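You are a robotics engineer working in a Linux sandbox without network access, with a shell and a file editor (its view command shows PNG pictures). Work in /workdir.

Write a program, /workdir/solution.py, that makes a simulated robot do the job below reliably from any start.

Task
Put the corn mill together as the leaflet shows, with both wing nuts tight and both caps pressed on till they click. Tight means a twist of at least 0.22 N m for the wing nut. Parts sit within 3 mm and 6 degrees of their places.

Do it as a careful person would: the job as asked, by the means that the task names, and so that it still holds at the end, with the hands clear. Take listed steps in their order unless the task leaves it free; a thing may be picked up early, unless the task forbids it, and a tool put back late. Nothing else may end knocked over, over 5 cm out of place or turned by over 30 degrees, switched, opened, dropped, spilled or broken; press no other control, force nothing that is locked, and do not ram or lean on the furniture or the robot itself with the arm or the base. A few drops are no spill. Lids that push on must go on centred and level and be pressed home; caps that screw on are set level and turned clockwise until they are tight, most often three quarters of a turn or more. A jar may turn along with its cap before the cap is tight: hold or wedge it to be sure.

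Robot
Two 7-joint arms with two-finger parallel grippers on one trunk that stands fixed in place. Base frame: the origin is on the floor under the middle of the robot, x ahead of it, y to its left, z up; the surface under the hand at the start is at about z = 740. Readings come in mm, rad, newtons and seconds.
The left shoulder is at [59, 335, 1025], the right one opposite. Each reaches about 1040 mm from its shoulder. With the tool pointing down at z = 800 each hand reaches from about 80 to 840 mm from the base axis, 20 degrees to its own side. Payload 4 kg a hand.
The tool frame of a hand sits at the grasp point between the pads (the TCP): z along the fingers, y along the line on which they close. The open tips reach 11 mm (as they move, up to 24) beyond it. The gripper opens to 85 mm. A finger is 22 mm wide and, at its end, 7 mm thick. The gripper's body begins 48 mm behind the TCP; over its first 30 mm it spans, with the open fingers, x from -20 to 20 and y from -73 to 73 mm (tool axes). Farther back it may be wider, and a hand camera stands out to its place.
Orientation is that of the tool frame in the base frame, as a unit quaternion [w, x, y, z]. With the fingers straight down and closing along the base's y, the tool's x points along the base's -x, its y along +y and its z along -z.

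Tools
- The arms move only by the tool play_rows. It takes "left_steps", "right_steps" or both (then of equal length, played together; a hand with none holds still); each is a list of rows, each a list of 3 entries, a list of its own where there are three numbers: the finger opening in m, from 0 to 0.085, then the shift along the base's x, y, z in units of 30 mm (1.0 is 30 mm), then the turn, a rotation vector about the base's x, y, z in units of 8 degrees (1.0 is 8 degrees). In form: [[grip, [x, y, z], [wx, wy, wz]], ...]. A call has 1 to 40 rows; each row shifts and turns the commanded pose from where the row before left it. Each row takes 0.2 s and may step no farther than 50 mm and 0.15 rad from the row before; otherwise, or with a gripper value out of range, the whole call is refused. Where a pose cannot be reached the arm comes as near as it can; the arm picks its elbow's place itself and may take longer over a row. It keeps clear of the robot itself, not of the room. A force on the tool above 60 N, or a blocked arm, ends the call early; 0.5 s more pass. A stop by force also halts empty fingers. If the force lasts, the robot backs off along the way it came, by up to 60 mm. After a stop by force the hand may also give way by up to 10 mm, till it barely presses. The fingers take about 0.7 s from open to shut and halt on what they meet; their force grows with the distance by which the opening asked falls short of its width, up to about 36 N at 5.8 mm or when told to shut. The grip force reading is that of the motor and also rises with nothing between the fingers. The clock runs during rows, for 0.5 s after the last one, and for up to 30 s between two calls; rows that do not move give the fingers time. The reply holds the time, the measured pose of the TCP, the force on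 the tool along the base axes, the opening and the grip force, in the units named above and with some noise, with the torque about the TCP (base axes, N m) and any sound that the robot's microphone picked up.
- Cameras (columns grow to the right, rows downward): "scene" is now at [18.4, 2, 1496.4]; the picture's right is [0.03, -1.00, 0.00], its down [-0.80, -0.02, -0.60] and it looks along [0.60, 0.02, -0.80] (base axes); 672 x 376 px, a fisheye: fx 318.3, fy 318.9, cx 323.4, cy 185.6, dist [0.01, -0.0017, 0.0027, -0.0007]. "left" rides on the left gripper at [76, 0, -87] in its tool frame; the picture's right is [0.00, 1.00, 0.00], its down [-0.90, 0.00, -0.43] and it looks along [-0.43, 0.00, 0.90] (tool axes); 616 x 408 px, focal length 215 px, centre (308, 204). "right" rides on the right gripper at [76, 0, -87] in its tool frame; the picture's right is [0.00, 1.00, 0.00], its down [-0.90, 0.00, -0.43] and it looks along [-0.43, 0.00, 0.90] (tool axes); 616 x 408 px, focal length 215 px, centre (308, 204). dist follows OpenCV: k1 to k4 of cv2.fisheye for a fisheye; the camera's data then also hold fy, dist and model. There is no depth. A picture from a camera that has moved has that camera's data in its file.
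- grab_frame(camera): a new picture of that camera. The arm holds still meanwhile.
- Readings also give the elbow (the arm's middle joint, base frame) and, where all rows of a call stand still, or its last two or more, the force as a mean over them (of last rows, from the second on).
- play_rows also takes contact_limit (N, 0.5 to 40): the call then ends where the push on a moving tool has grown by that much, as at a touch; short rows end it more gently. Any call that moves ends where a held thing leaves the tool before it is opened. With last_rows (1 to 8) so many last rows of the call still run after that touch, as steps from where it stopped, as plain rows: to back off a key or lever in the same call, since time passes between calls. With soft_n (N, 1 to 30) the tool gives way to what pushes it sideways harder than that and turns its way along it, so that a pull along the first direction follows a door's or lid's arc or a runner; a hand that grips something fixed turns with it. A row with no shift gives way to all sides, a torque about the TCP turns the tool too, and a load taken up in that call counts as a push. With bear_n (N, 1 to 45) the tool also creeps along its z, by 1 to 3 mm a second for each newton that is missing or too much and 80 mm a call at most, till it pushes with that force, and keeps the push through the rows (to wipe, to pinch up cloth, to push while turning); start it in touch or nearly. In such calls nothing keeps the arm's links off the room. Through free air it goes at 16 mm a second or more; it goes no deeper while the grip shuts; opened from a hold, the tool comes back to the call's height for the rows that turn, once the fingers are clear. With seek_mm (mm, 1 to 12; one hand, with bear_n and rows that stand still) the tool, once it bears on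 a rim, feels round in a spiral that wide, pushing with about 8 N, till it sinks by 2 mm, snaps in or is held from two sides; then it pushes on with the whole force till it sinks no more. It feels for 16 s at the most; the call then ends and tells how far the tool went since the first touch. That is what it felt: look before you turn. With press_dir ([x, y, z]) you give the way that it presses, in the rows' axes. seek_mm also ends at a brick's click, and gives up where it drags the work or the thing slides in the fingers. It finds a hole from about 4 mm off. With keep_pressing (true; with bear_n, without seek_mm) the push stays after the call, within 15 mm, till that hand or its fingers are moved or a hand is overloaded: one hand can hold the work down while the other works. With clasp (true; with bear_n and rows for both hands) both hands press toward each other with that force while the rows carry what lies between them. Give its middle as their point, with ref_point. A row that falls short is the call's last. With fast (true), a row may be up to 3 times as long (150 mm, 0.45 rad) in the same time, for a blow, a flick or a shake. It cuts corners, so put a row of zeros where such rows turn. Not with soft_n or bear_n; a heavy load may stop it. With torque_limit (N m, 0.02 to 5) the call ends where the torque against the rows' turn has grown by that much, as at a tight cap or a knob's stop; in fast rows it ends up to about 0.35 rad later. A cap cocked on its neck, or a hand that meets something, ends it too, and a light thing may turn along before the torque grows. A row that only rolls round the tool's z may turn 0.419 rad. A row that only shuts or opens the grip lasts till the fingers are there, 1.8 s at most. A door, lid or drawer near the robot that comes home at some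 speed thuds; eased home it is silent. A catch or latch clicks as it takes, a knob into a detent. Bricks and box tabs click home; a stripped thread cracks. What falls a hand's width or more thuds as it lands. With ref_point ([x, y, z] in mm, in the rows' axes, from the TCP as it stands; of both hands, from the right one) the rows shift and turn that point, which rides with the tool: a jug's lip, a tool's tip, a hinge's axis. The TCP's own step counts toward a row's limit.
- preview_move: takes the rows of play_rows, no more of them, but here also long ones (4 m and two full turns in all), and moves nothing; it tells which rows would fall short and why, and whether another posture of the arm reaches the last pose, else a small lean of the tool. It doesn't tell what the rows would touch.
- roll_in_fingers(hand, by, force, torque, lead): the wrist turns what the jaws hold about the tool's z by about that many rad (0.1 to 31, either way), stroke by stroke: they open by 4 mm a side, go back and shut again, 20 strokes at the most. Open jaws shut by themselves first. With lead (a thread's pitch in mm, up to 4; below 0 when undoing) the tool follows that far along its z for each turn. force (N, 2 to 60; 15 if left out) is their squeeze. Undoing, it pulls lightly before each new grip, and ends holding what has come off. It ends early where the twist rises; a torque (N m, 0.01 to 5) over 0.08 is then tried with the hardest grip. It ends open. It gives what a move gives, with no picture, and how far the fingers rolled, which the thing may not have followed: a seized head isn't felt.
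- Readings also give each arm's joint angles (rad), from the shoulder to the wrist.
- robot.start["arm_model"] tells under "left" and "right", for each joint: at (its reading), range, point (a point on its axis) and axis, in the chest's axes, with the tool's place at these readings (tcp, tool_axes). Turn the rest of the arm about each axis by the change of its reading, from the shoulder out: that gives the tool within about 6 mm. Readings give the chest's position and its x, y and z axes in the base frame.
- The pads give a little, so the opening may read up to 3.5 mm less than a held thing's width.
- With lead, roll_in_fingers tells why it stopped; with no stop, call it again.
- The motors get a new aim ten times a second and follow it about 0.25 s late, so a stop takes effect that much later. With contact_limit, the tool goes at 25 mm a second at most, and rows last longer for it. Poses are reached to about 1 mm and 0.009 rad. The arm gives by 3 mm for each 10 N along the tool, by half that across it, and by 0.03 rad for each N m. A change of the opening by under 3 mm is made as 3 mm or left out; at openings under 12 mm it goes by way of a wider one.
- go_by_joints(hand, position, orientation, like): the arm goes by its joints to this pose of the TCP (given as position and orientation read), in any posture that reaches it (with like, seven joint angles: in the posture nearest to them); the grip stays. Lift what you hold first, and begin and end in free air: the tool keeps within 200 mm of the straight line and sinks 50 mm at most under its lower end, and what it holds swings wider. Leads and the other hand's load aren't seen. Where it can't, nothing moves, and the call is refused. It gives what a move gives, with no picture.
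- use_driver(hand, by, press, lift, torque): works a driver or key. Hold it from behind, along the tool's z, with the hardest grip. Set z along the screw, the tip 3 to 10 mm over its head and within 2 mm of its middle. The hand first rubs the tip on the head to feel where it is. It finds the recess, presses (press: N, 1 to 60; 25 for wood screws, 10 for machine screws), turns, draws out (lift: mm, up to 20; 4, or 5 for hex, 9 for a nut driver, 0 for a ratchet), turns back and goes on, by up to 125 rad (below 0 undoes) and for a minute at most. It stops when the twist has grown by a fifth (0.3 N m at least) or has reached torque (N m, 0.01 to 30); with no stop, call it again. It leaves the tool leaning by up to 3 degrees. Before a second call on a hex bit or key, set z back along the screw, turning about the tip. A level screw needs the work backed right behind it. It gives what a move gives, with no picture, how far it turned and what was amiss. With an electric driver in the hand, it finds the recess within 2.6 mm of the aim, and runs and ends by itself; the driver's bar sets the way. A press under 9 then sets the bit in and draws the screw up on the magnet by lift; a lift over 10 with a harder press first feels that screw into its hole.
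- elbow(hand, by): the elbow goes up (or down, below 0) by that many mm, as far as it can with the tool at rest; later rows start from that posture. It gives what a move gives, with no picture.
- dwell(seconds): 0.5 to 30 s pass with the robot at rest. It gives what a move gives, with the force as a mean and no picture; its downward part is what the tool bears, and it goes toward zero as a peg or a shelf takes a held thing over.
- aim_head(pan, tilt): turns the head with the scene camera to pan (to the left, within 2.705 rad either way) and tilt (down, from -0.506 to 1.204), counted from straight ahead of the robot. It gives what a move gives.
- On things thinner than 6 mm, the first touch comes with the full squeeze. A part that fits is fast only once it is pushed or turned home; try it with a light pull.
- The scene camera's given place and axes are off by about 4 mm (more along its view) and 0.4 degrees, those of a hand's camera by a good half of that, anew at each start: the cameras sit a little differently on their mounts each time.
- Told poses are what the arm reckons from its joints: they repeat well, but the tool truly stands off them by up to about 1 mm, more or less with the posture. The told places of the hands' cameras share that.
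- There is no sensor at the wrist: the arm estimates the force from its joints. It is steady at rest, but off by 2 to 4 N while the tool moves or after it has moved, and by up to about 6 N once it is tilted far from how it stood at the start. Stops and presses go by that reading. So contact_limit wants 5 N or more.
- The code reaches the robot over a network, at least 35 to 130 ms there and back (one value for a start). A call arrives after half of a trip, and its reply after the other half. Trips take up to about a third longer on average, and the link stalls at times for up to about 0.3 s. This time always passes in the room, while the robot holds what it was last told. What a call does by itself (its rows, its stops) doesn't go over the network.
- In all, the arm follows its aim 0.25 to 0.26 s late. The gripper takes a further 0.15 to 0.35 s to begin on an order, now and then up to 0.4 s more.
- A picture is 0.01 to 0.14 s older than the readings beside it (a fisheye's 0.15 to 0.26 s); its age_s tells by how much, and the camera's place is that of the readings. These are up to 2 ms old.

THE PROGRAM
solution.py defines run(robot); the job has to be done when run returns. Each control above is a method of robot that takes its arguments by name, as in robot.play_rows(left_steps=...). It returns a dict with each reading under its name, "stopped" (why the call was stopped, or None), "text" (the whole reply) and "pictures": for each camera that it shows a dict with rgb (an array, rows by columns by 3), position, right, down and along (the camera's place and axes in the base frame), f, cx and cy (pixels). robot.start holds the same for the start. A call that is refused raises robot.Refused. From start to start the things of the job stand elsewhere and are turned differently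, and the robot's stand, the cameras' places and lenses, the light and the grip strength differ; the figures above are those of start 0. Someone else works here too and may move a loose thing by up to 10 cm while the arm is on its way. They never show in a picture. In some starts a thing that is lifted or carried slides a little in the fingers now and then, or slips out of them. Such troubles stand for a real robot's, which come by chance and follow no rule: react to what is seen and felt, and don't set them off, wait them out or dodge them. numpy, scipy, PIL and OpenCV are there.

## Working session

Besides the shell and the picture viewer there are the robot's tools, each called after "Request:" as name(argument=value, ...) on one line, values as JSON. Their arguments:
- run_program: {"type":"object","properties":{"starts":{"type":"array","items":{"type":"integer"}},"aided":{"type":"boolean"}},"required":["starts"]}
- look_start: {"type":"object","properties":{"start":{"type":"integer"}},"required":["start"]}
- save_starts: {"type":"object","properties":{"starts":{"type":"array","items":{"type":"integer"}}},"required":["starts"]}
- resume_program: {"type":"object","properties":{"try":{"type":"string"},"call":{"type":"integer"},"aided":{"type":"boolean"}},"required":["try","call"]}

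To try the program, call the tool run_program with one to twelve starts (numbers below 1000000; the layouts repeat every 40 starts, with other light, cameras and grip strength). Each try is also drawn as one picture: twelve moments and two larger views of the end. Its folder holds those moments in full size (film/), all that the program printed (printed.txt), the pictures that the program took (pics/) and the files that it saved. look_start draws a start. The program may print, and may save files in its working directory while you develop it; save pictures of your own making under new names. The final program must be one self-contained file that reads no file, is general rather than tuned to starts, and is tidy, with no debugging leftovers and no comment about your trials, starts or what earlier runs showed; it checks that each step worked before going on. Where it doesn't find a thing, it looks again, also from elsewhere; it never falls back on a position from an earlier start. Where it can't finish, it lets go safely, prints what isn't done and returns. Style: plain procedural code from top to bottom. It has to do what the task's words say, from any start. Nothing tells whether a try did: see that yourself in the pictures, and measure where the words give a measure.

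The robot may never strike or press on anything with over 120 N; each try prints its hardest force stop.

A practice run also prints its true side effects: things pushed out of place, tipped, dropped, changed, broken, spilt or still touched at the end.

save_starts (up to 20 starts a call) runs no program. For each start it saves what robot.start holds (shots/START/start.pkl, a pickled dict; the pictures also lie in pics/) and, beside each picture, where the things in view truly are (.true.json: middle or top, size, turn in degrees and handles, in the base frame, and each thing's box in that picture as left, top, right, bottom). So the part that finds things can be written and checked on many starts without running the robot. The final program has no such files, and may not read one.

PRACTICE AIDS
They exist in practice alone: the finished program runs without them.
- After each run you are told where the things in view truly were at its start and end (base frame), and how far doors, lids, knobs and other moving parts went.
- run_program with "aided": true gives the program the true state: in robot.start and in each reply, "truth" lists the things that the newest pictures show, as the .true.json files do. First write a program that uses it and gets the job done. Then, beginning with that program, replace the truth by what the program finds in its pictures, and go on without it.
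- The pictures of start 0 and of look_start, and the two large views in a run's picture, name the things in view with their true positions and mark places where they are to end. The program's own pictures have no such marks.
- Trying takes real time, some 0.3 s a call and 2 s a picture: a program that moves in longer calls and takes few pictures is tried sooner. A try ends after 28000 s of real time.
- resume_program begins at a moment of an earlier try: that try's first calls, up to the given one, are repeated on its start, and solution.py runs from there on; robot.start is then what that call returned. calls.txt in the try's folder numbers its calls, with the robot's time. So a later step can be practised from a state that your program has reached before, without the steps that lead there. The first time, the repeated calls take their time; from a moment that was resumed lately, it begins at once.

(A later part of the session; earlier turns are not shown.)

```bash
cd /workdir/dev; cat src/40_arm*
```

```text
# ---------------------------------------------------------------- moving the arms

class Trouble(Exception):
    """A step did not work."""


SIDES = {'left': 1, 'right': -1}
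FINGERS_DOWN = np.diag([-1.0, 1.0, -1.0, 1.0])
CAMERA_AT = np.array([76.0, 0.0, -87.0])
CAMERA_LEAN = 25.5


def tool_pose(point, yaw, lean=0.0):
    """Fingers down, closing on a level line; a lean above 0 lowers the camera's side."""
    return pose(*point, yaw, -lean) @ FINGERS_DOWN


def lean_of(tool):
    return np.degrees(np.arctan2(-tool[2, 0], -tool[2, 2]))


def tool_now(job, hand):
    tool = pose(*job['reply'][hand + '_position'])
    tool[:3, :3] = Rotation.from_quat(np.roll(job['reply'][hand + '_orientation'], -1)).as_matrix()
    return tool


def gap_now(job, hand):
    return job['reply'][hand + '_finger_gap']


def read_arm(start, hand):
    model = start['arm_model'][hand]
    points = np.array(model['point'])
    return {'shoulder': points[1] @ np.array(start['chest axes']) + start['chest position'],
            'upper': length(points[3] - points[1]), 'fore': length(points[5] - points[3]),
            'hand': length(model['tcp'] - points[5]), 'side': SIDES[hand], 'neighbour': np.zeros((0, 3)),
            'roll sign': -np.sign(np.array(model['tool_axes'])[2] @ model['axis'][6])}


def to_wrist(arm, tool):
    return tool[:3, 3] - arm['hand'] * tool[:3, 2] - arm['shoulder']


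def posture(arm, tool):
    """The arm's spare reach, and its wrist's twist, bend and roll with the elbow up."""
    wrist = to_wrist(arm, tool)
    spare = arm['upper'] + arm['fore'] - length(wrist)
    along = (arm['upper'] ** 2 - arm['fore'] ** 2 + wrist @ wrist) / (2 * length(wrist))
    left = unit(np.array([-wrist[1], wrist[0], 0]))
    outward = unit(np.cross(unit(wrist), left) + 0.25 * arm['side'] * left)
    elbow = along * unit(wrist) + np.sqrt(max(arm['upper'] ** 2 - along ** 2, 0)) * outward
    forearm = unit(wrist - elbow)
    hinge = unit(np.cross(forearm, tool[:3, 2]))
    twist = np.arccos(np.clip(hinge @ np.cross(outward, unit(wrist)), -1, 1))
    bend = np.arccos(forearm @ tool[:3, 2])
    roll = np.arctan2(-hinge @ tool[:3, 0], hinge @ tool[:3, 1])
    return spare, np.degrees(twist), np.degrees(bend), wrap(np.degrees(roll) - 180)


def strain(arm, tool):
    """0 for an easy pose, more toward the arm's limits and the resting arm, inf beyond them."""
    wrist = to_wrist(arm, tool)
    if not 270 < length(wrist) < arm['upper'] + arm['fore'] - 10:
        return np.inf
    spare, twist, bend, roll = posture(arm, tool)
    apart = length((arm['neighbour'] - arm['shoulder'] - wrist)[:, :2]).min(initial=300)
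    if twist > 85 or not 22 < bend < 110 or abs(roll) > 168 or apart < 200:
        return np.inf
    nearness = [(50 - spare) / 25, (spare - 420) / 40, (40 - bend) / 15, (bend - 100) / 10,
                (abs(roll) - 150) / 20, (280 - apart) / 50]
    return float((np.maximum(nearness, 0) ** 2).sum())


def is_too_far(arm, tool):
    return length(to_wrist(arm, tool)) > arm['upper'] + arm['fore'] - 8 or posture(arm, tool)[2] > 112


def within_reach(arm, tool):
    """The pose, drawn level toward the shoulder if the arm is too short or the wrist too bent for it."""
    if not is_too_far(arm, tool):
        return tool
    inward, drawn = -unit(to_wrist(arm, tool) * [1, 1, 0]), 256
    for less in (128, 64, 32, 16, 8, 4, 2):
        if not is_too_far(arm, shifted(tool, (drawn - less) * inward)):
            drawn -= less
    return shifted(tool, drawn * inward)


def known_things(job, *but):
    """The kinds and poses of the things that have been found, without those in the hands."""
    return [(thing['kind'], thing['pose']) for thing in job['things']
            if thing['pose'] is not None and not any(thing is other for other in (*but, *job['loads'].values()))]


def obstacles(job, *but):
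    return np.vstack([np.zeros((0, 3)), *(apply(frame, HULLS[kind]) for kind, frame in known_things(job, *but))])


def clearance(cloud, tool, gap, load=None):
    """The room between the hand, with the part that it holds, and a cloud of points."""
    local = apply(inverse(tool), cloud)
    near = (abs(local[:, 0] - 25) < 110) & (abs(local[:, 1]) < 110) & (local[:, 2] < 60)
    room = hand_distance(local[near], gap).min(initial=35)
    if load:
        local = apply(inverse(load['held']), local)
        local = local[(length(local[:, :2]) < RADII[load['kind']] + 35) & (local[:, 2] > -35)]
        for solid in SOLIDS[load['kind']]:
            room = shape_distance(solid, local).min(initial=room)
    return room


def rows_along(path, gap):
    """Rows that take the tool through the poses of path."""
    rows = []
    for a, b in zip(path, path[1:]):
        shift, turn = b[:3, 3] - a[:3, 3], turn_between(a, b)
        count = int(max(length(shift) / 48, length(turn) / 8.4)) + 1
        rows += [[gap / 1000, (shift / count / 30).tolist(), (turn / count / 8).tolist()]] * count
    return rows


def still_rows(gap, count):
    return [[gap / 1000, [0, 0, 0], [0, 0, 0]]] * count


def between(a, b, share):
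    return shifted(turned(a, turn_between(a, b) * share, a[:3, 3]), (b - a)[:3, 3] * share)


def lose_load(job, hand):
    """Takes note that the held part has fallen, somewhere under the hand."""
    thing, job['loads'][hand] = job['loads'][hand], None
    thing['pose'], thing['last place'] = None, thing['pose'][:3, 3]
    rise(job, hand, 50)
    raise Trouble(f"the {thing['kind']} slipped out of the fingers")


def play(job, hand, rows, **options):
    """Plays rows of any number; tells why they stopped, or None.

    The arm comes to rest a little off its aim, differently each time, so moves
    begin from the aim, which the readings correct only in part.
    """
    for first in range(0, len(rows), 40):
        job['reply'] = job['robot'].play_rows(**{hand + '_steps': rows[first:first + 40]}, **options)
        job['sounds'] += re.findall(r'\w+', ' '.join(re.findall('heard: (.*)', job['reply']['text'])))
        trace(job, hand, options)  # DBG
        if job['reply']['stopped']:
            break
    aim, tool = job['aims'][hand], tool_now(job, hand)
    for _, shift, turn in rows:
        aim = shifted(turned(aim, 8 * np.array(turn), aim[:3, 3]), 30 * np.array(shift))
    off = length((tool - aim)[:3, 3]) > 2.5 or length(turn_between(aim, tool)) > 1
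    job['aims'][hand] = between(aim, tool, 1 if off or 'bear_n' in options or job['reply']['stopped'] else 0.3)
    job['grip'][hand] = rows[-1][0] * 1000
    load = job['loads'][hand]
    if load:
        load['pose'] = tool @ load['held']
        if 'left the tool' in str(job['reply']['stopped']):
            lose_load(job, hand)
    return job['reply']['stopped']


def glide(job, hand, goal, count, **options):
    """A straight move in count rows."""
    path = [between(job['aims'][hand], goal, share) for share in np.linspace(0, 1, count + 1)]
    return play(job, hand, rows_along(path, job['grip'][hand]), **options)


def move(job, hand, goal, pace=20.0, **options):
    """A straight move of pace mm a row."""
    return glide(job, hand, goal, int(length((goal - job['aims'][hand])[:3, 3]) / pace) + 1, **options)


def descend(job, hand, goal):
    """A straight move that is slow at its end and stops at a touch."""
    start = job['aims'][hand]
    far = length((goal - start)[:3, 3])
    left = [rest for rest in (*range(400, 4, -4), 4, 2.5, 1.2) if rest < far]
    path = [start, *(between(goal, start, rest / far) for rest in left), goal]
    return play(job, hand, rows_along(path, job['grip'][hand]), contact_limit=9)


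def rise(job, hand, by, pace=12.0):
    move(job, hand, within_reach(job['arms'][hand], shifted(job['aims'][hand], by * UP)), pace)


def set_grip(job, hand, gap):
    play(job, hand, still_rows(gap, 1))


def bear(job, hand, force, rows=None, **options):
    """Presses straight down with that force."""
    rows = rows or still_rows(job['grip'][hand], 3)
    return play(job, hand, rows, bear_n=force, press_dir=[0, 0, -1], **options)


def arch(arm, start, goal, turn, height):
    """Three lists of poses: up from start to the height, over with the turn, and down to goal."""
    a, b = start[:3, 3], goal[:3, 3]
    corners = np.array([[*a, 0], [*a[:2], max(a[2], height), 0], [*b[:2], max(b[2], height), 1], [*b, 1]])
    lean, upright = lean_of(goal) - lean_of(start), min(abs(turn) / 90, 1)
    legs = []
    for first, last in zip(corners, corners[1:]):
        angle = np.hypot(turn, lean) * (last[3] - first[3])
        count = int(np.ceil(max(length(last[:3] - first[:3]) / 34, angle / 6.3) - 0.02))
        legs.append([])
        for share in np.linspace(0, 1, count + 1)[1:]:
            *point, done = first + (last - first) * (share - 0.05 * np.sin(2 * np.pi * share))
            leaning = (lean_of(start) + lean * done) * (1 - upright * np.sin(np.pi * done))
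            legs[-1].append(within_reach(arm, tool_pose(point, yaw_of(start) + turn * done, leaning)))
    return legs


def free_path(job, hand, goal, gap):
    """The lowest path to goal that keeps well clear of all things; failing that, the clearest."""
    arm, load, start = job['arms'][hand], job['loads'][hand], job['aims'][hand]
    roll = arm['roll sign'] * np.degrees(job['reply'][hand + '_joint angles'][6])
    bearings = [np.degrees(np.arctan2(*to_wrist(arm, tool)[1::-1])) for tool in (start, goal)]
    rough = posture(arm, goal)[3] - roll + bearings[1] - bearings[0]
    turn = rough + wrap(yaw_of(goal) - yaw_of(start) - rough)
    least = min(start[2, 3], goal[2, 3])
    if length((goal - start)[:2, 3]) > 160:
        hang = max(tool[2, 3] - lowest(load['kind'], tool @ load['held']) for tool in (start, goal)) if load else 25
        least = max(least, MAT + 90 + hang)
    cloud, best = obstacles(job), (-np.inf, None)
    at_ends = [clearance(cloud, tool, gap, load) for tool in (start, goal)]
    for height in np.arange(least, max(least + 1, 1140), 15):
        up, over, down = arch(arm, start, goal, turn, height)
        path = [start, *up, *over, *down, goal]
        over = [path[len(up)], *over]
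        over += [between(a, b, 0.5) for a, b in zip(over, over[1:])]
        wanted = ((up, min(at_ends[0], 8) - 3), (over, 18), (down, min(at_ends[1], 8) - 3))
        spare = min(clearance(cloud, tool, gap, load) - room for leg, room in wanted for tool in leg)
        if spare >= 0:
            return path
        if spare > best[0] + 1:
            best = (spare, path)
    note('   tight path', best[0], at_ends, max(tool[2, 3] for tool in best[1]))  # DBG
    return best[1]


def travel(job, hand, goal, gap=None):
    """Takes the hand to goal over everything that is in the way; tells if it arrived."""
    gap = job['grip'][hand] if gap is None else gap
    for _ in range(3):
        play(job, hand, rows_along(free_path(job, hand, goal, gap), gap))
        tool = tool_now(job, hand)
        if length((tool - goal)[:3, 3]) < 4 and length(turn_between(tool, goal)) < 2:
            return True
        note('   travel short', hand, (tool - goal)[:3, 3].round(1), turn_between(tool, goal).round(1), job['reply'][hand + '_joint angles'], np.round(posture(job['arms'][hand], tool)), np.round(posture(job['arms'][hand], goal)))  # DBG
        if 'out of reach' not in job['reply']['text']:
            break
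        job['reply'] = job['robot'].elbow(hand=hand, by=60)
    return False


def choose_rests(job):
    """Gives each hand a place to rest, high up beyond its end of the mat, that the other keeps away from."""
    for hand, other in itertools.permutations(SIDES):
        shoulder, side = job['arms'][hand]['shoulder'], SIDES[hand]
        y = side * max(side * job['base']['pose'][1, 3] + 500, 520)
        x = shoulder[0] + np.sqrt(max(380 ** 2 - (y - shoulder[1]) ** 2, 200 ** 2))
        job['arms'][hand]['rest'] = tool_pose((x, y, 1100), 150 * side)
        job['arms'][other]['neighbour'] = np.linspace(shoulder, (x, y, 1100), 8)


def park(job, hand):
    travel(job, hand, job['arms'][hand]['rest'])


def use_hand(job, hand):
    if job['at work'] != hand:
        park(job, 'left' if hand == 'right' else 'right')
    job['at work'] = hand


def hands_in_turn(job):
    """Both hands, first the one at work."""
    return sorted(SIDES, key=lambda hand: hand != job['at work'])


def photograph(job, hand):
    picture = job['robot'].grab_frame(camera=hand)['pictures'][hand]
    view = make_view(picture, tool_now(job, hand), gap_now(job, hand), job['mounts'][hand])
    load = job['loads'][hand]
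    if load:
        view['load'] = [(load['kind'], view['tool'] @ load['held'])]
    keep(job, hand, picture, view)  # DBG
    return view


def eye_pose(target, distance, yaw, lean, slant):
    """The tool's pose that sets its camera at a distance from target, slant off the vertical."""
    tool = tool_pose((0, 0, 0), yaw, lean)
    eye = target + distance * pose(yaw=yaw, pitch=-slant)[:3, 2]
    return shifted(tool, eye - apply(tool, CAMERA_AT))


def new_job(robot):
    job = {'robot': robot, 'reply': robot.start, 'things': [], 'base': None, 'mat': None,
           'at work': None, 'sounds': [],
           'arms': {hand: read_arm(robot.start, hand) for hand in SIDES},
           'grip': dict.fromkeys(SIDES, 85.0), 'loads': dict.fromkeys(SIDES),
           'mounts': {hand: np.eye(4) for hand in SIDES}}
    job['aims'] = {hand: tool_now(job, hand) for hand in SIDES}
    return job
```

```bash
cd /workdir/dev; cat src/60_pick*
```

```text
# ---------------------------------------------------------------- choosing a grasp

LEANS = (0, 10, -10, 20, -20, 30, -30, 38, -38)
STEEP_LEANS = (*LEANS, 25, 45, -45, -52, -59, -65)

# width: between the pads; low: of the finger tips over the part's foot; rim: how far from
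# the axis a wall is gripped; yaws: the ways of gripping it (any, if there are none); skew:
# how far off these the pads still meet its hub; swing: how far it may have to be turned
# either way till its square fits; along: how far from its foot a fallen part is gripped,
# with low counted from what it lies on.
Hold = collections.namedtuple('Hold', 'width low rim yaws skew swing along leans', defaults=(0, (), 0, 0, 0, LEANS))
HOLDS = {
    'pan': Hold(3.2, 12, rim=74.5),
    'bed stone': Hold(26, 25.5, swing=50),
    'bush': Hold(22, 13),
    'spindle': Hold(6.9, 113.5, yaws=(0, 90, 180, 270)),
    'runner stone': Hold(55, 25.5, swing=14),
    'worm': Hold(22, 8),
    'hopper': Hold(4.5, 45, rim=50.5),
    'tube': Hold(18, 96),
    'bridge': Hold(32, 0, yaws=(0, 180)),
    'washer': Hold(16, -5, yaws=(0, 180), leans=(0, 10, -10)),
    'wing nut': Hold(16.8, 2, yaws=(0, 180), skew=18),
    'crank': Hold(22, 5, yaws=(0, 180), skew=14, swing=10),
    'black cap': Hold(20.8, 3),
    'grip': Hold(24, 20),
    'blue cap': Hold(14.4, 3),
}
WING_TIPS = Hold(37, 12.2, yaws=(90, 270))
SELF_RIGHTING = ('wing nut', *CAPS)
FLAT_WASHER = Hold(16, -1, along=1, leans=(0,))
FALLEN_GRIPS = {'wing nut': (37, 16), 'bush': (22, 17), 'worm': (22, 18), 'grip': (24, 28), 'tube': (18, 104),
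                'spindle': (6.9, 121), 'black cap': (20.8, 13), 'blue cap': (14.4, 12)}

# yaw: against the part's own; side: picks a bowl's wall, or an edge of the pads; gap: on the way in.
Grasp = collections.namedtuple('Grasp', 'hand hold yaw lean side gap')


def holds_of(kind, frame):
    """The holds that suit a part as it rests, the best first."""
    if is_lying(frame):
        width, along = FALLEN_GRIPS[kind]
        return [Hold(width, 1, yaws=(90, 270), along=along, leans=STEEP_LEANS)]
    if kind == 'washer' and lowest(kind, frame) < MAT + 3.5:
        return [FLAT_WASHER]
    return [HOLDS[kind], WING_TIPS] if kind == 'wing nut' else [HOLDS[kind]]


def floor_of(kind, frame, hold):
    return lowest(kind, frame) if hold.along else frame[2, 3]


def grasp_pose(kind, frame, grasp):
    """The tool's pose for gripping a part that rests at frame."""
    hold, yaw, lean = grasp.hold, heading_of(frame) + grasp.yaw, np.radians(grasp.lean)
    height = hold.low + 6 * np.cos(lean) + 11 * abs(np.sin(lean))
    point = np.r_[apply(frame, (hold.along or height) * UP)[:2], floor_of(kind, frame, hold) + height]
    aside = [0, grasp.side * hold.rim, 0] if hold.rim else [6 * grasp.side or 3.6 * np.sign(lean), 0, 0]
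    return tool_pose(point + apply(pose(yaw=yaw), aside), yaw, grasp.lean) @ pose(z=6 - tip_reach(hold.width))


def grasps_of(job, thing):
    """All ways to grip a part, each with a cost of its own, the cheapest first."""
    kind, frame, ways = thing['kind'], thing['pose'], []
    own = heading_of(frame)
    first = 0 if LOOKS[kind].period or is_lying(frame) else yaw_of(job['mat']) + 90 - own
    for rank, hold in enumerate(holds_of(kind, frame)):
        for hand, yaw, skew in itertools.product(SIDES, hold.yaws or range(0, 360, 15), {-hold.skew, 0, hold.skew}):
            yaw += first + skew
            cost = 3 * rank + 0.4 * (hand != job['at work']) + abs(skew) / 10
            cost += 10 * abs(frame[:3, 2] @ pose(yaw=own + yaw)[:3, 1])
            cost += sum(3 * (abs(wrap(own + yaw - missed, period)) < 40)
                        for missed in thing['misses'] for period in (180, 360))
            for lean, margin in itertools.product(hold.leans, (20, 8)):
                sides = (1, -1) if hold.rim else (0,) if hold.yaws or hold.swing or abs(lean) > 20 else (0, 1, -1)
                more = (lean / 22) ** 2 + 20 / margin + 3 * (kind == 'spindle' and lean < 0)
                ways += [(cost + more + 2 * abs(side), Grasp(hand, hold, yaw, lean, side, hold.width + margin))
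                         for side in sides]
    return sorted(ways)


def leaflet_cloud(job):
    """Points on the slope behind the mat where the leaflet may lean."""
    along, high = np.mgrid[-400:400:20, 0:280:20].reshape(2, -1)
    return apply(job['mat'], np.c_[along, 125 + 0.55 * high, high])


def surroundings(job, thing, place, level):
    """The points of the mat and of the other things that are near a place and over a level."""
    cloud = np.vstack([obstacles(job, thing), apply(job['mat'], MAT_CLOUD)])
    return cloud[(cloud[:, 2] > level) & (length(cloud[:, :2] - place[:2]) < 340)]


def pose_cost(job, hand, tool, lift, gaps, cloud):
    """How awkward it is to come straight down to a pose from lift above it; inf if impossible."""
    arm = job['arms'][hand]
    if hand_depths(tool, gaps[0])[2:].min() < MAT + 4 or not -67 < lean_of(tool) < 47:
        return np.inf
    cost = max(strain(arm, tool), strain(arm, shifted(tool, lift * UP)))
    if cost == np.inf:
        return cost
    room = min(clearance(cloud, shifted(tool, up * UP), gap) for gap in gaps for up in (0, 25, 60))
    if room < 1.5:
        return np.inf
    return cost + 12 / room + max(0, 20 - clearance(leaflet_cloud(job), tool, max(gaps))) / 6


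def spins_of(kind, key):
    """The turns that a key allows (any, if it is 0), with their costs: the crank would have to be swung back."""
    return {spin: 10 + abs(wrap(spin)) / 30 if kind == 'crank' and spin else 0 for spin in range(0, 360, key or 15)}


def seat_cost(job, hand, hold, tool, seat, lift, cloud):
    """Like pose_cost, with room to turn the part to and fro on its seat."""
    tools = [turned(tool, turn * UP, seat[:3, 3]) for turn in {-hold.swing, 0, hold.swing}]
    return max(pose_cost(job, hand, tool, lift, [hold.width, hold.width + 12], cloud) for tool in tools)


def cheapest(plans):
    return min(plans, key=lambda plan: plan[0])


def plan_grasp(job, thing, seat, key, lift):
    """The cost, grasp and end pose of the easiest way to bring a part down from lift over seat."""
    kind, frame = thing['kind'], thing['pose']
    hold = holds_of(kind, frame)[0]
    here, there = (surroundings(job, thing, place[:3, 3], floor_of(kind, place, hold) + max(hold.low - 1, 1))
                   for place in (frame, seat))
    if kind == 'crank':
        here = np.vstack([here, apply(frame, HULLS[kind][HULLS[kind][:, 2] > 25])])
    ends = [(turned(seat, spin * UP, middle_of(kind, seat)), cost) for spin, cost in spins_of(kind, key).items()]
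    best, placing = (np.inf, None, None), {}
    for picking, grasp in grasps_of(job, thing):
        if picking >= best[0]:
            break
        hand, tool = grasp.hand, grasp_pose(kind, frame, grasp)
        picking += pose_cost(job, hand, tool, 60, [grasp.hold.width, grasp.gap], here)
        for end, cost in ends if picking < best[0] else []:
            final = end @ inverse(frame) @ tool
            name = (hand, grasp.hold, grasp.side, round(yaw_of(final) / 3), round(lean_of(final) / 2))
            if name not in placing:
                placing[name] = seat_cost(job, hand, grasp.hold, final, end, lift, there)
            cost += picking + placing[name] + abs(wrap(yaw_of(final) - yaw_of(tool))) / 900
            if cost < best[0]:
                best = (cost, grasp, end)
    note('   plan', kind, best[0], best[1] and best[1]._replace(hold=best[1].hold.width), best[2])  # DBG
    return best


# ---------------------------------------------------------------- picking a part

def seek_again(job, thing):
    """Looks for a part that is not where it was: round that place, then all over the mat."""
    kind, last, fits = thing['kind'], thing['pose'], []
    if last is not None:
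        thing['pose'], thing['last place'] = None, middle_of(kind, last)
    places = [apply(job['mat'], [x, y, 0]) for x in (380, 190, 0, -190, -380) for y in (-150, 40)]
    if thing['last place'] is not None:
        near = np.r_[thing['last place'][:2], MAT]
        places = [near, *sorted(places, key=lambda place: length(place - near))]
    for place in places:
        hand = 'left' if place[1] > job['base']['pose'][1, 3] else 'right'
        views = [view for yaws in ((180, 150, 210), (90, 60, 30), (270, 240, 0))
                 for view in look_at(job, hand, place, 270 + HEIGHTS[kind], yaws)]
        if views:
            fits += find_parts(views, kind, 1, around(place, 175), known_things(job), job['mat'], ROLLS.get(kind))
        note('   seek', kind, place, [view['n'] for view in views], *fits[-1:])  # DBG
        if fits and best_fit(fits)[0] > SURE:
            break
    if not fits:
        raise Trouble(f'the {kind} is not to be found')
    thing['pose'] = best_fit(fits)[1]
    thing['confirmed'] = last is not None and length((thing['pose'] - last)[:3, 3]) < 4
    if not thing['confirmed']:
        thing['misses'] = []


def sight(job, thing, views):
    """Measures a loose part anew, with two views also how it rests; tells if it is still there."""
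    kind, known = thing['kind'], known_things(job, thing)
    lying = is_lying(thing['pose'])
    fit = fit_near(views, kind, thing['pose'], (-4, 0, 4) if LOOKS[kind].period or lying else (0,), known)
    if len(views) > 1:
        fits = [fit_askew(views, kind, fit, known)]
        if lying or fits[0][0] < SURE:
            rolls = (0, *ROLLS.get(kind, ()))
            score, frame = fit_resting(views, kind, middle_of(kind, fit[1]), known, job['mat'], rolls)
            fits.append((score - 0.1, frame))
        fit = best_fit(fits)
    matches = [match([view], kind, fit[1], known) for view in views]
    note('   sight', kind, [view['n'] for view in views], round(fit[0], 2), np.array(matches), fit[1], (fit[1] - thing['pose'])[:3, 3])  # DBG
    if fit[0] < (FAIR if len(views) > 1 else 0.7 * FAIR) or matches[-1] < 0.3 * matches[0]:
        return thing['confirmed']
    thing['pose'] = fit[1]
    return True


def side_look(job, hand, tool, gap, offsets):
    """A free pose higher up than the given one, and to its side by one of the offsets."""
    arm, cloud = job['arms'][hand], obstacles(job)
    tools = [within_reach(arm, shifted(tool, up * UP + offset * tool[:3, 1]))
             for up in (60, 100, 140, 180) for offset in offsets]
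    costs = [min(strain(arm, trial), 50) + trial[2, 3] / 30
             + max(0, 25 - clearance(cloud, trial, gap, job['loads'][hand])) ** 2 / 5 for trial in tools]
    return tools[np.argmin(costs)]


def is_holding(job, hand, hold):
    return hold.width - 2.5 < gap_now(job, hand) < hold.width + 3


def approach(job, thing, grasp, hover):
    """Brings the hand over a part, looking at it on the way; tells if it rests as was planned for."""
    kind, hand, planned, views = thing['kind'], grasp.hand, thing['pose'], []
    offset = 75 + HEIGHTS[kind] / 2 * (not is_lying(planned))
    for _ in range(2):
        tool = shifted(grasp_pose(kind, thing['pose'], grasp), hover * UP)
        if not views:
            travel(job, hand, side_look(job, hand, tool, grasp.gap, (offset, -offset)), grasp.gap)
        elif not travel(job, hand, tool, grasp.gap):
            thing['misses'].append(yaw_of(tool))
            return False
        views.append(photograph(job, hand))
        if not sight(job, thing, views):
            seek_again(job, thing)
            return False
    return length(turn_between(planned, thing['pose'])) < 12


def gripped_pose(job, thing, view):
    """Where a part is once the pads have shut on it and set it square."""
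    kind, frame, tool = thing['kind'], thing['pose'], view['tool']
    axis, closing = frame[:3, 2], tool[:3, 1]
    square = np.degrees(np.cross(axis, unit(axis - (axis @ closing) * closing)))
    frame = turned(frame, square, apply(tool, [0, 0, 18]))
    frame = refine_resting([view], kind, frame, known_things(job, thing), 1.7)
    if kind == 'spindle':
        frame = turned(frame, wrap(yaw_of(tool) - heading_of(frame), 90) * UP, apply(frame, 121 * UP))
    return frame


def pick(job, thing, grasp):
    """Takes a part; tells if it has it, or if that has to be tried again."""
    kind, hand, hold = thing['kind'], grasp.hand, grasp.hold
    use_hand(job, hand)
    hover = min(np.ptp(apply(thing['pose'], HULLS[kind])[:, 2]) - hold.low + 14, 58)
    if not approach(job, thing, grasp, hover):
        return False
    tool = grasp_pose(kind, thing['pose'], grasp)
    move(job, hand, shifted(tool, hover * UP))
    if descend(job, hand, tool):
        rise(job, hand, 1.5)
    if tool_now(job, hand)[2, 3] < tool[2, 3] + 4:
        set_grip(job, hand, 0.0)
    thing['confirmed'] = False
    if not is_holding(job, hand, hold):
        note('   missed', kind, gap_now(job, hand), tool_now(job, hand)[:3, 3] - tool[:3, 3], photograph(job, hand)['n'])  # DBG
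        thing['misses'].append(yaw_of(tool))
        set_grip(job, hand, max(grasp.gap, gap_now(job, hand)))
        rise(job, hand, hover)
        if len(thing['misses']) == 2:
            seek_again(job, thing)
        return False
    view = photograph(job, hand)
    frame = gripped_pose(job, thing, view)
    note('   gripped', kind, view['n'], gap_now(job, hand), 'moved', (frame - thing['pose'])[:3, 3], 'held', (inverse(view['tool']) @ frame)[:3, 3], round(match([view], kind, frame), 2))  # DBG
    thing['hold'], thing['held'], thing['taken from'] = hold, inverse(view['tool']) @ frame, frame
    job['loads'][hand] = thing
    rise(job, hand, 40, 8)
    if not is_holding(job, hand, hold):
        lose_load(job, hand)
    return True


def let_go(job, hand, back):
    """Opens the fingers a little and draws the hand straight up by back."""
    thing, job['loads'][hand] = job['loads'][hand], None
    set_grip(job, hand, thing['hold'].width + 12)
    rise(job, hand, back)


def set_down(job, hand, goal):
    """Sets the held part down at a pose on the mat."""
    thing = job['loads'][hand]
    if not travel(job, hand, shifted(goal @ inverse(thing['held']), 40 * UP)):
        raise Trouble(f"the {thing['kind']} cannot be set down")
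    follow_load(job, hand, photograph(job, hand))
    descend(job, hand, shifted(goal @ inverse(thing['held']), -1.5 * UP))
    if thing['kind'] not in SMALL and thing['pose'][2, 3] > goal[2, 3] + 3:
        bear(job, hand, 8, seek_mm=4)
    let_go(job, hand, 50)
    thing['pose'] = goal


def free_spots(job, kind):
    """Three places on the mat with room for a part, far from other things and near the mill."""
    known, cloud = known_things(job), np.vstack([obstacles(job), apply(job['mat'], MAT_CLOUD)])[::3]
    costs = {}
    for x, y in itertools.product(range(-400, 401, 20), range(-180, 61, 20)):
        place = apply(job['mat'], [x, y, 0])
        room = (length((cloud - place)[:, :2]) - 0.4 * (cloud[:, 2] - MAT)).min() - RADII[kind]
        room = min(room, length(place - job['base']['pose'][:3, 3]) - RADII['pan'] - RADII[kind] - 20)
        if room > 8 + HEIGHTS[kind] / 3 and not is_taken(place, known):
            costs[tuple(place)] = np.hypot(x, y + 120) / 15 - min(room, 30 + HEIGHTS[kind] / 3)
    spots = []
    for place in map(np.array, sorted(costs, key=costs.get)):
        if all(length(place - spot) > 110 for spot in spots):
            spots.append(place)
    return spots[:3]


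def better_rests(kind, frame):
    """The rolls, best first, at which a part can be put down, each with its key for spins."""
    if kind not in ('spindle', 'washer'):
        yield 0, 0
    if is_lying(frame):
        if kind in SELF_RIGHTING:
            yield 25, 0
        yield 90, 180
        yield roll_of(frame), 180


def plan_turning(job, thing, goal, key):
    """Like plan_grasp; a part that stands on its head can be tipped over toward any side."""
    frame, plans = thing['pose'], []
    for turn in range(0, 360, 30 if frame[2, 2] < -0.95 and goal[2, 2] < 0.5 else 360):
        thing['pose'] = frame @ pose(yaw=turn)
        plans.append((*plan_grasp(job, thing, goal, key, 50), thing['pose']))
    *plan, thing['pose'] = cheapest(plans)
    return plan


def lay_out(job, thing):
    """Stands a part in the open, or lays it so that it can be stood up next; tells if there is a way to."""
    kind = thing['kind']
    for (roll, key), spot in itertools.product(better_rests(kind, thing['pose']), free_spots(job, kind)):
        _, grasp, goal = plan_turning(job, thing, resting(kind, spot, MAT, roll), key)
        if grasp:
            if pick(job, thing, grasp):
                set_down(job, grasp.hand, goal)
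                thing['misses'] = []
                if not is_lying(goal):
                    thing['pose'] = pose(*spot, heading_of(goal))
            return True
    return False


def loose_near(job, place, reach):
    """The loose parts that come within reach of a place, the nearest first."""
    loose = [thing for thing in job['things'] if not thing['fitted'] and thing['pose'] is not None]
    depths = [depth_within(place, thing['kind'], thing['pose']) for thing in loose]
    return [loose[i] for i in np.argsort(depths)[::-1] if depths[i] > -reach]


def rearrange(job, thing):
    """Makes a part easier to take by laying it out, or else one of its neighbours."""
    others = [other for other in loose_near(job, middle_of(thing['kind'], thing['pose']), 110) if other is not thing]
    if not any(lay_out(job, mover) for mover in [thing, *others]):
        raise Trouble(f"no hand can bring the {thing['kind']} to its place")


def clear_round_mill(job):
    """Lays out the parts that stand where the pan is to go, or too near for the fingers."""
    for _ in range(5):
        middle = job['base']['pose'][:3, 3]
        near = [thing for thing in loose_near(job, middle, RADII['pan'] + 18) if thing['kind'] in SMALL]
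        if not any(lay_out(job, thing) for thing in near + loose_near(job, middle, RADII['pan'] + 5)):
            return
```

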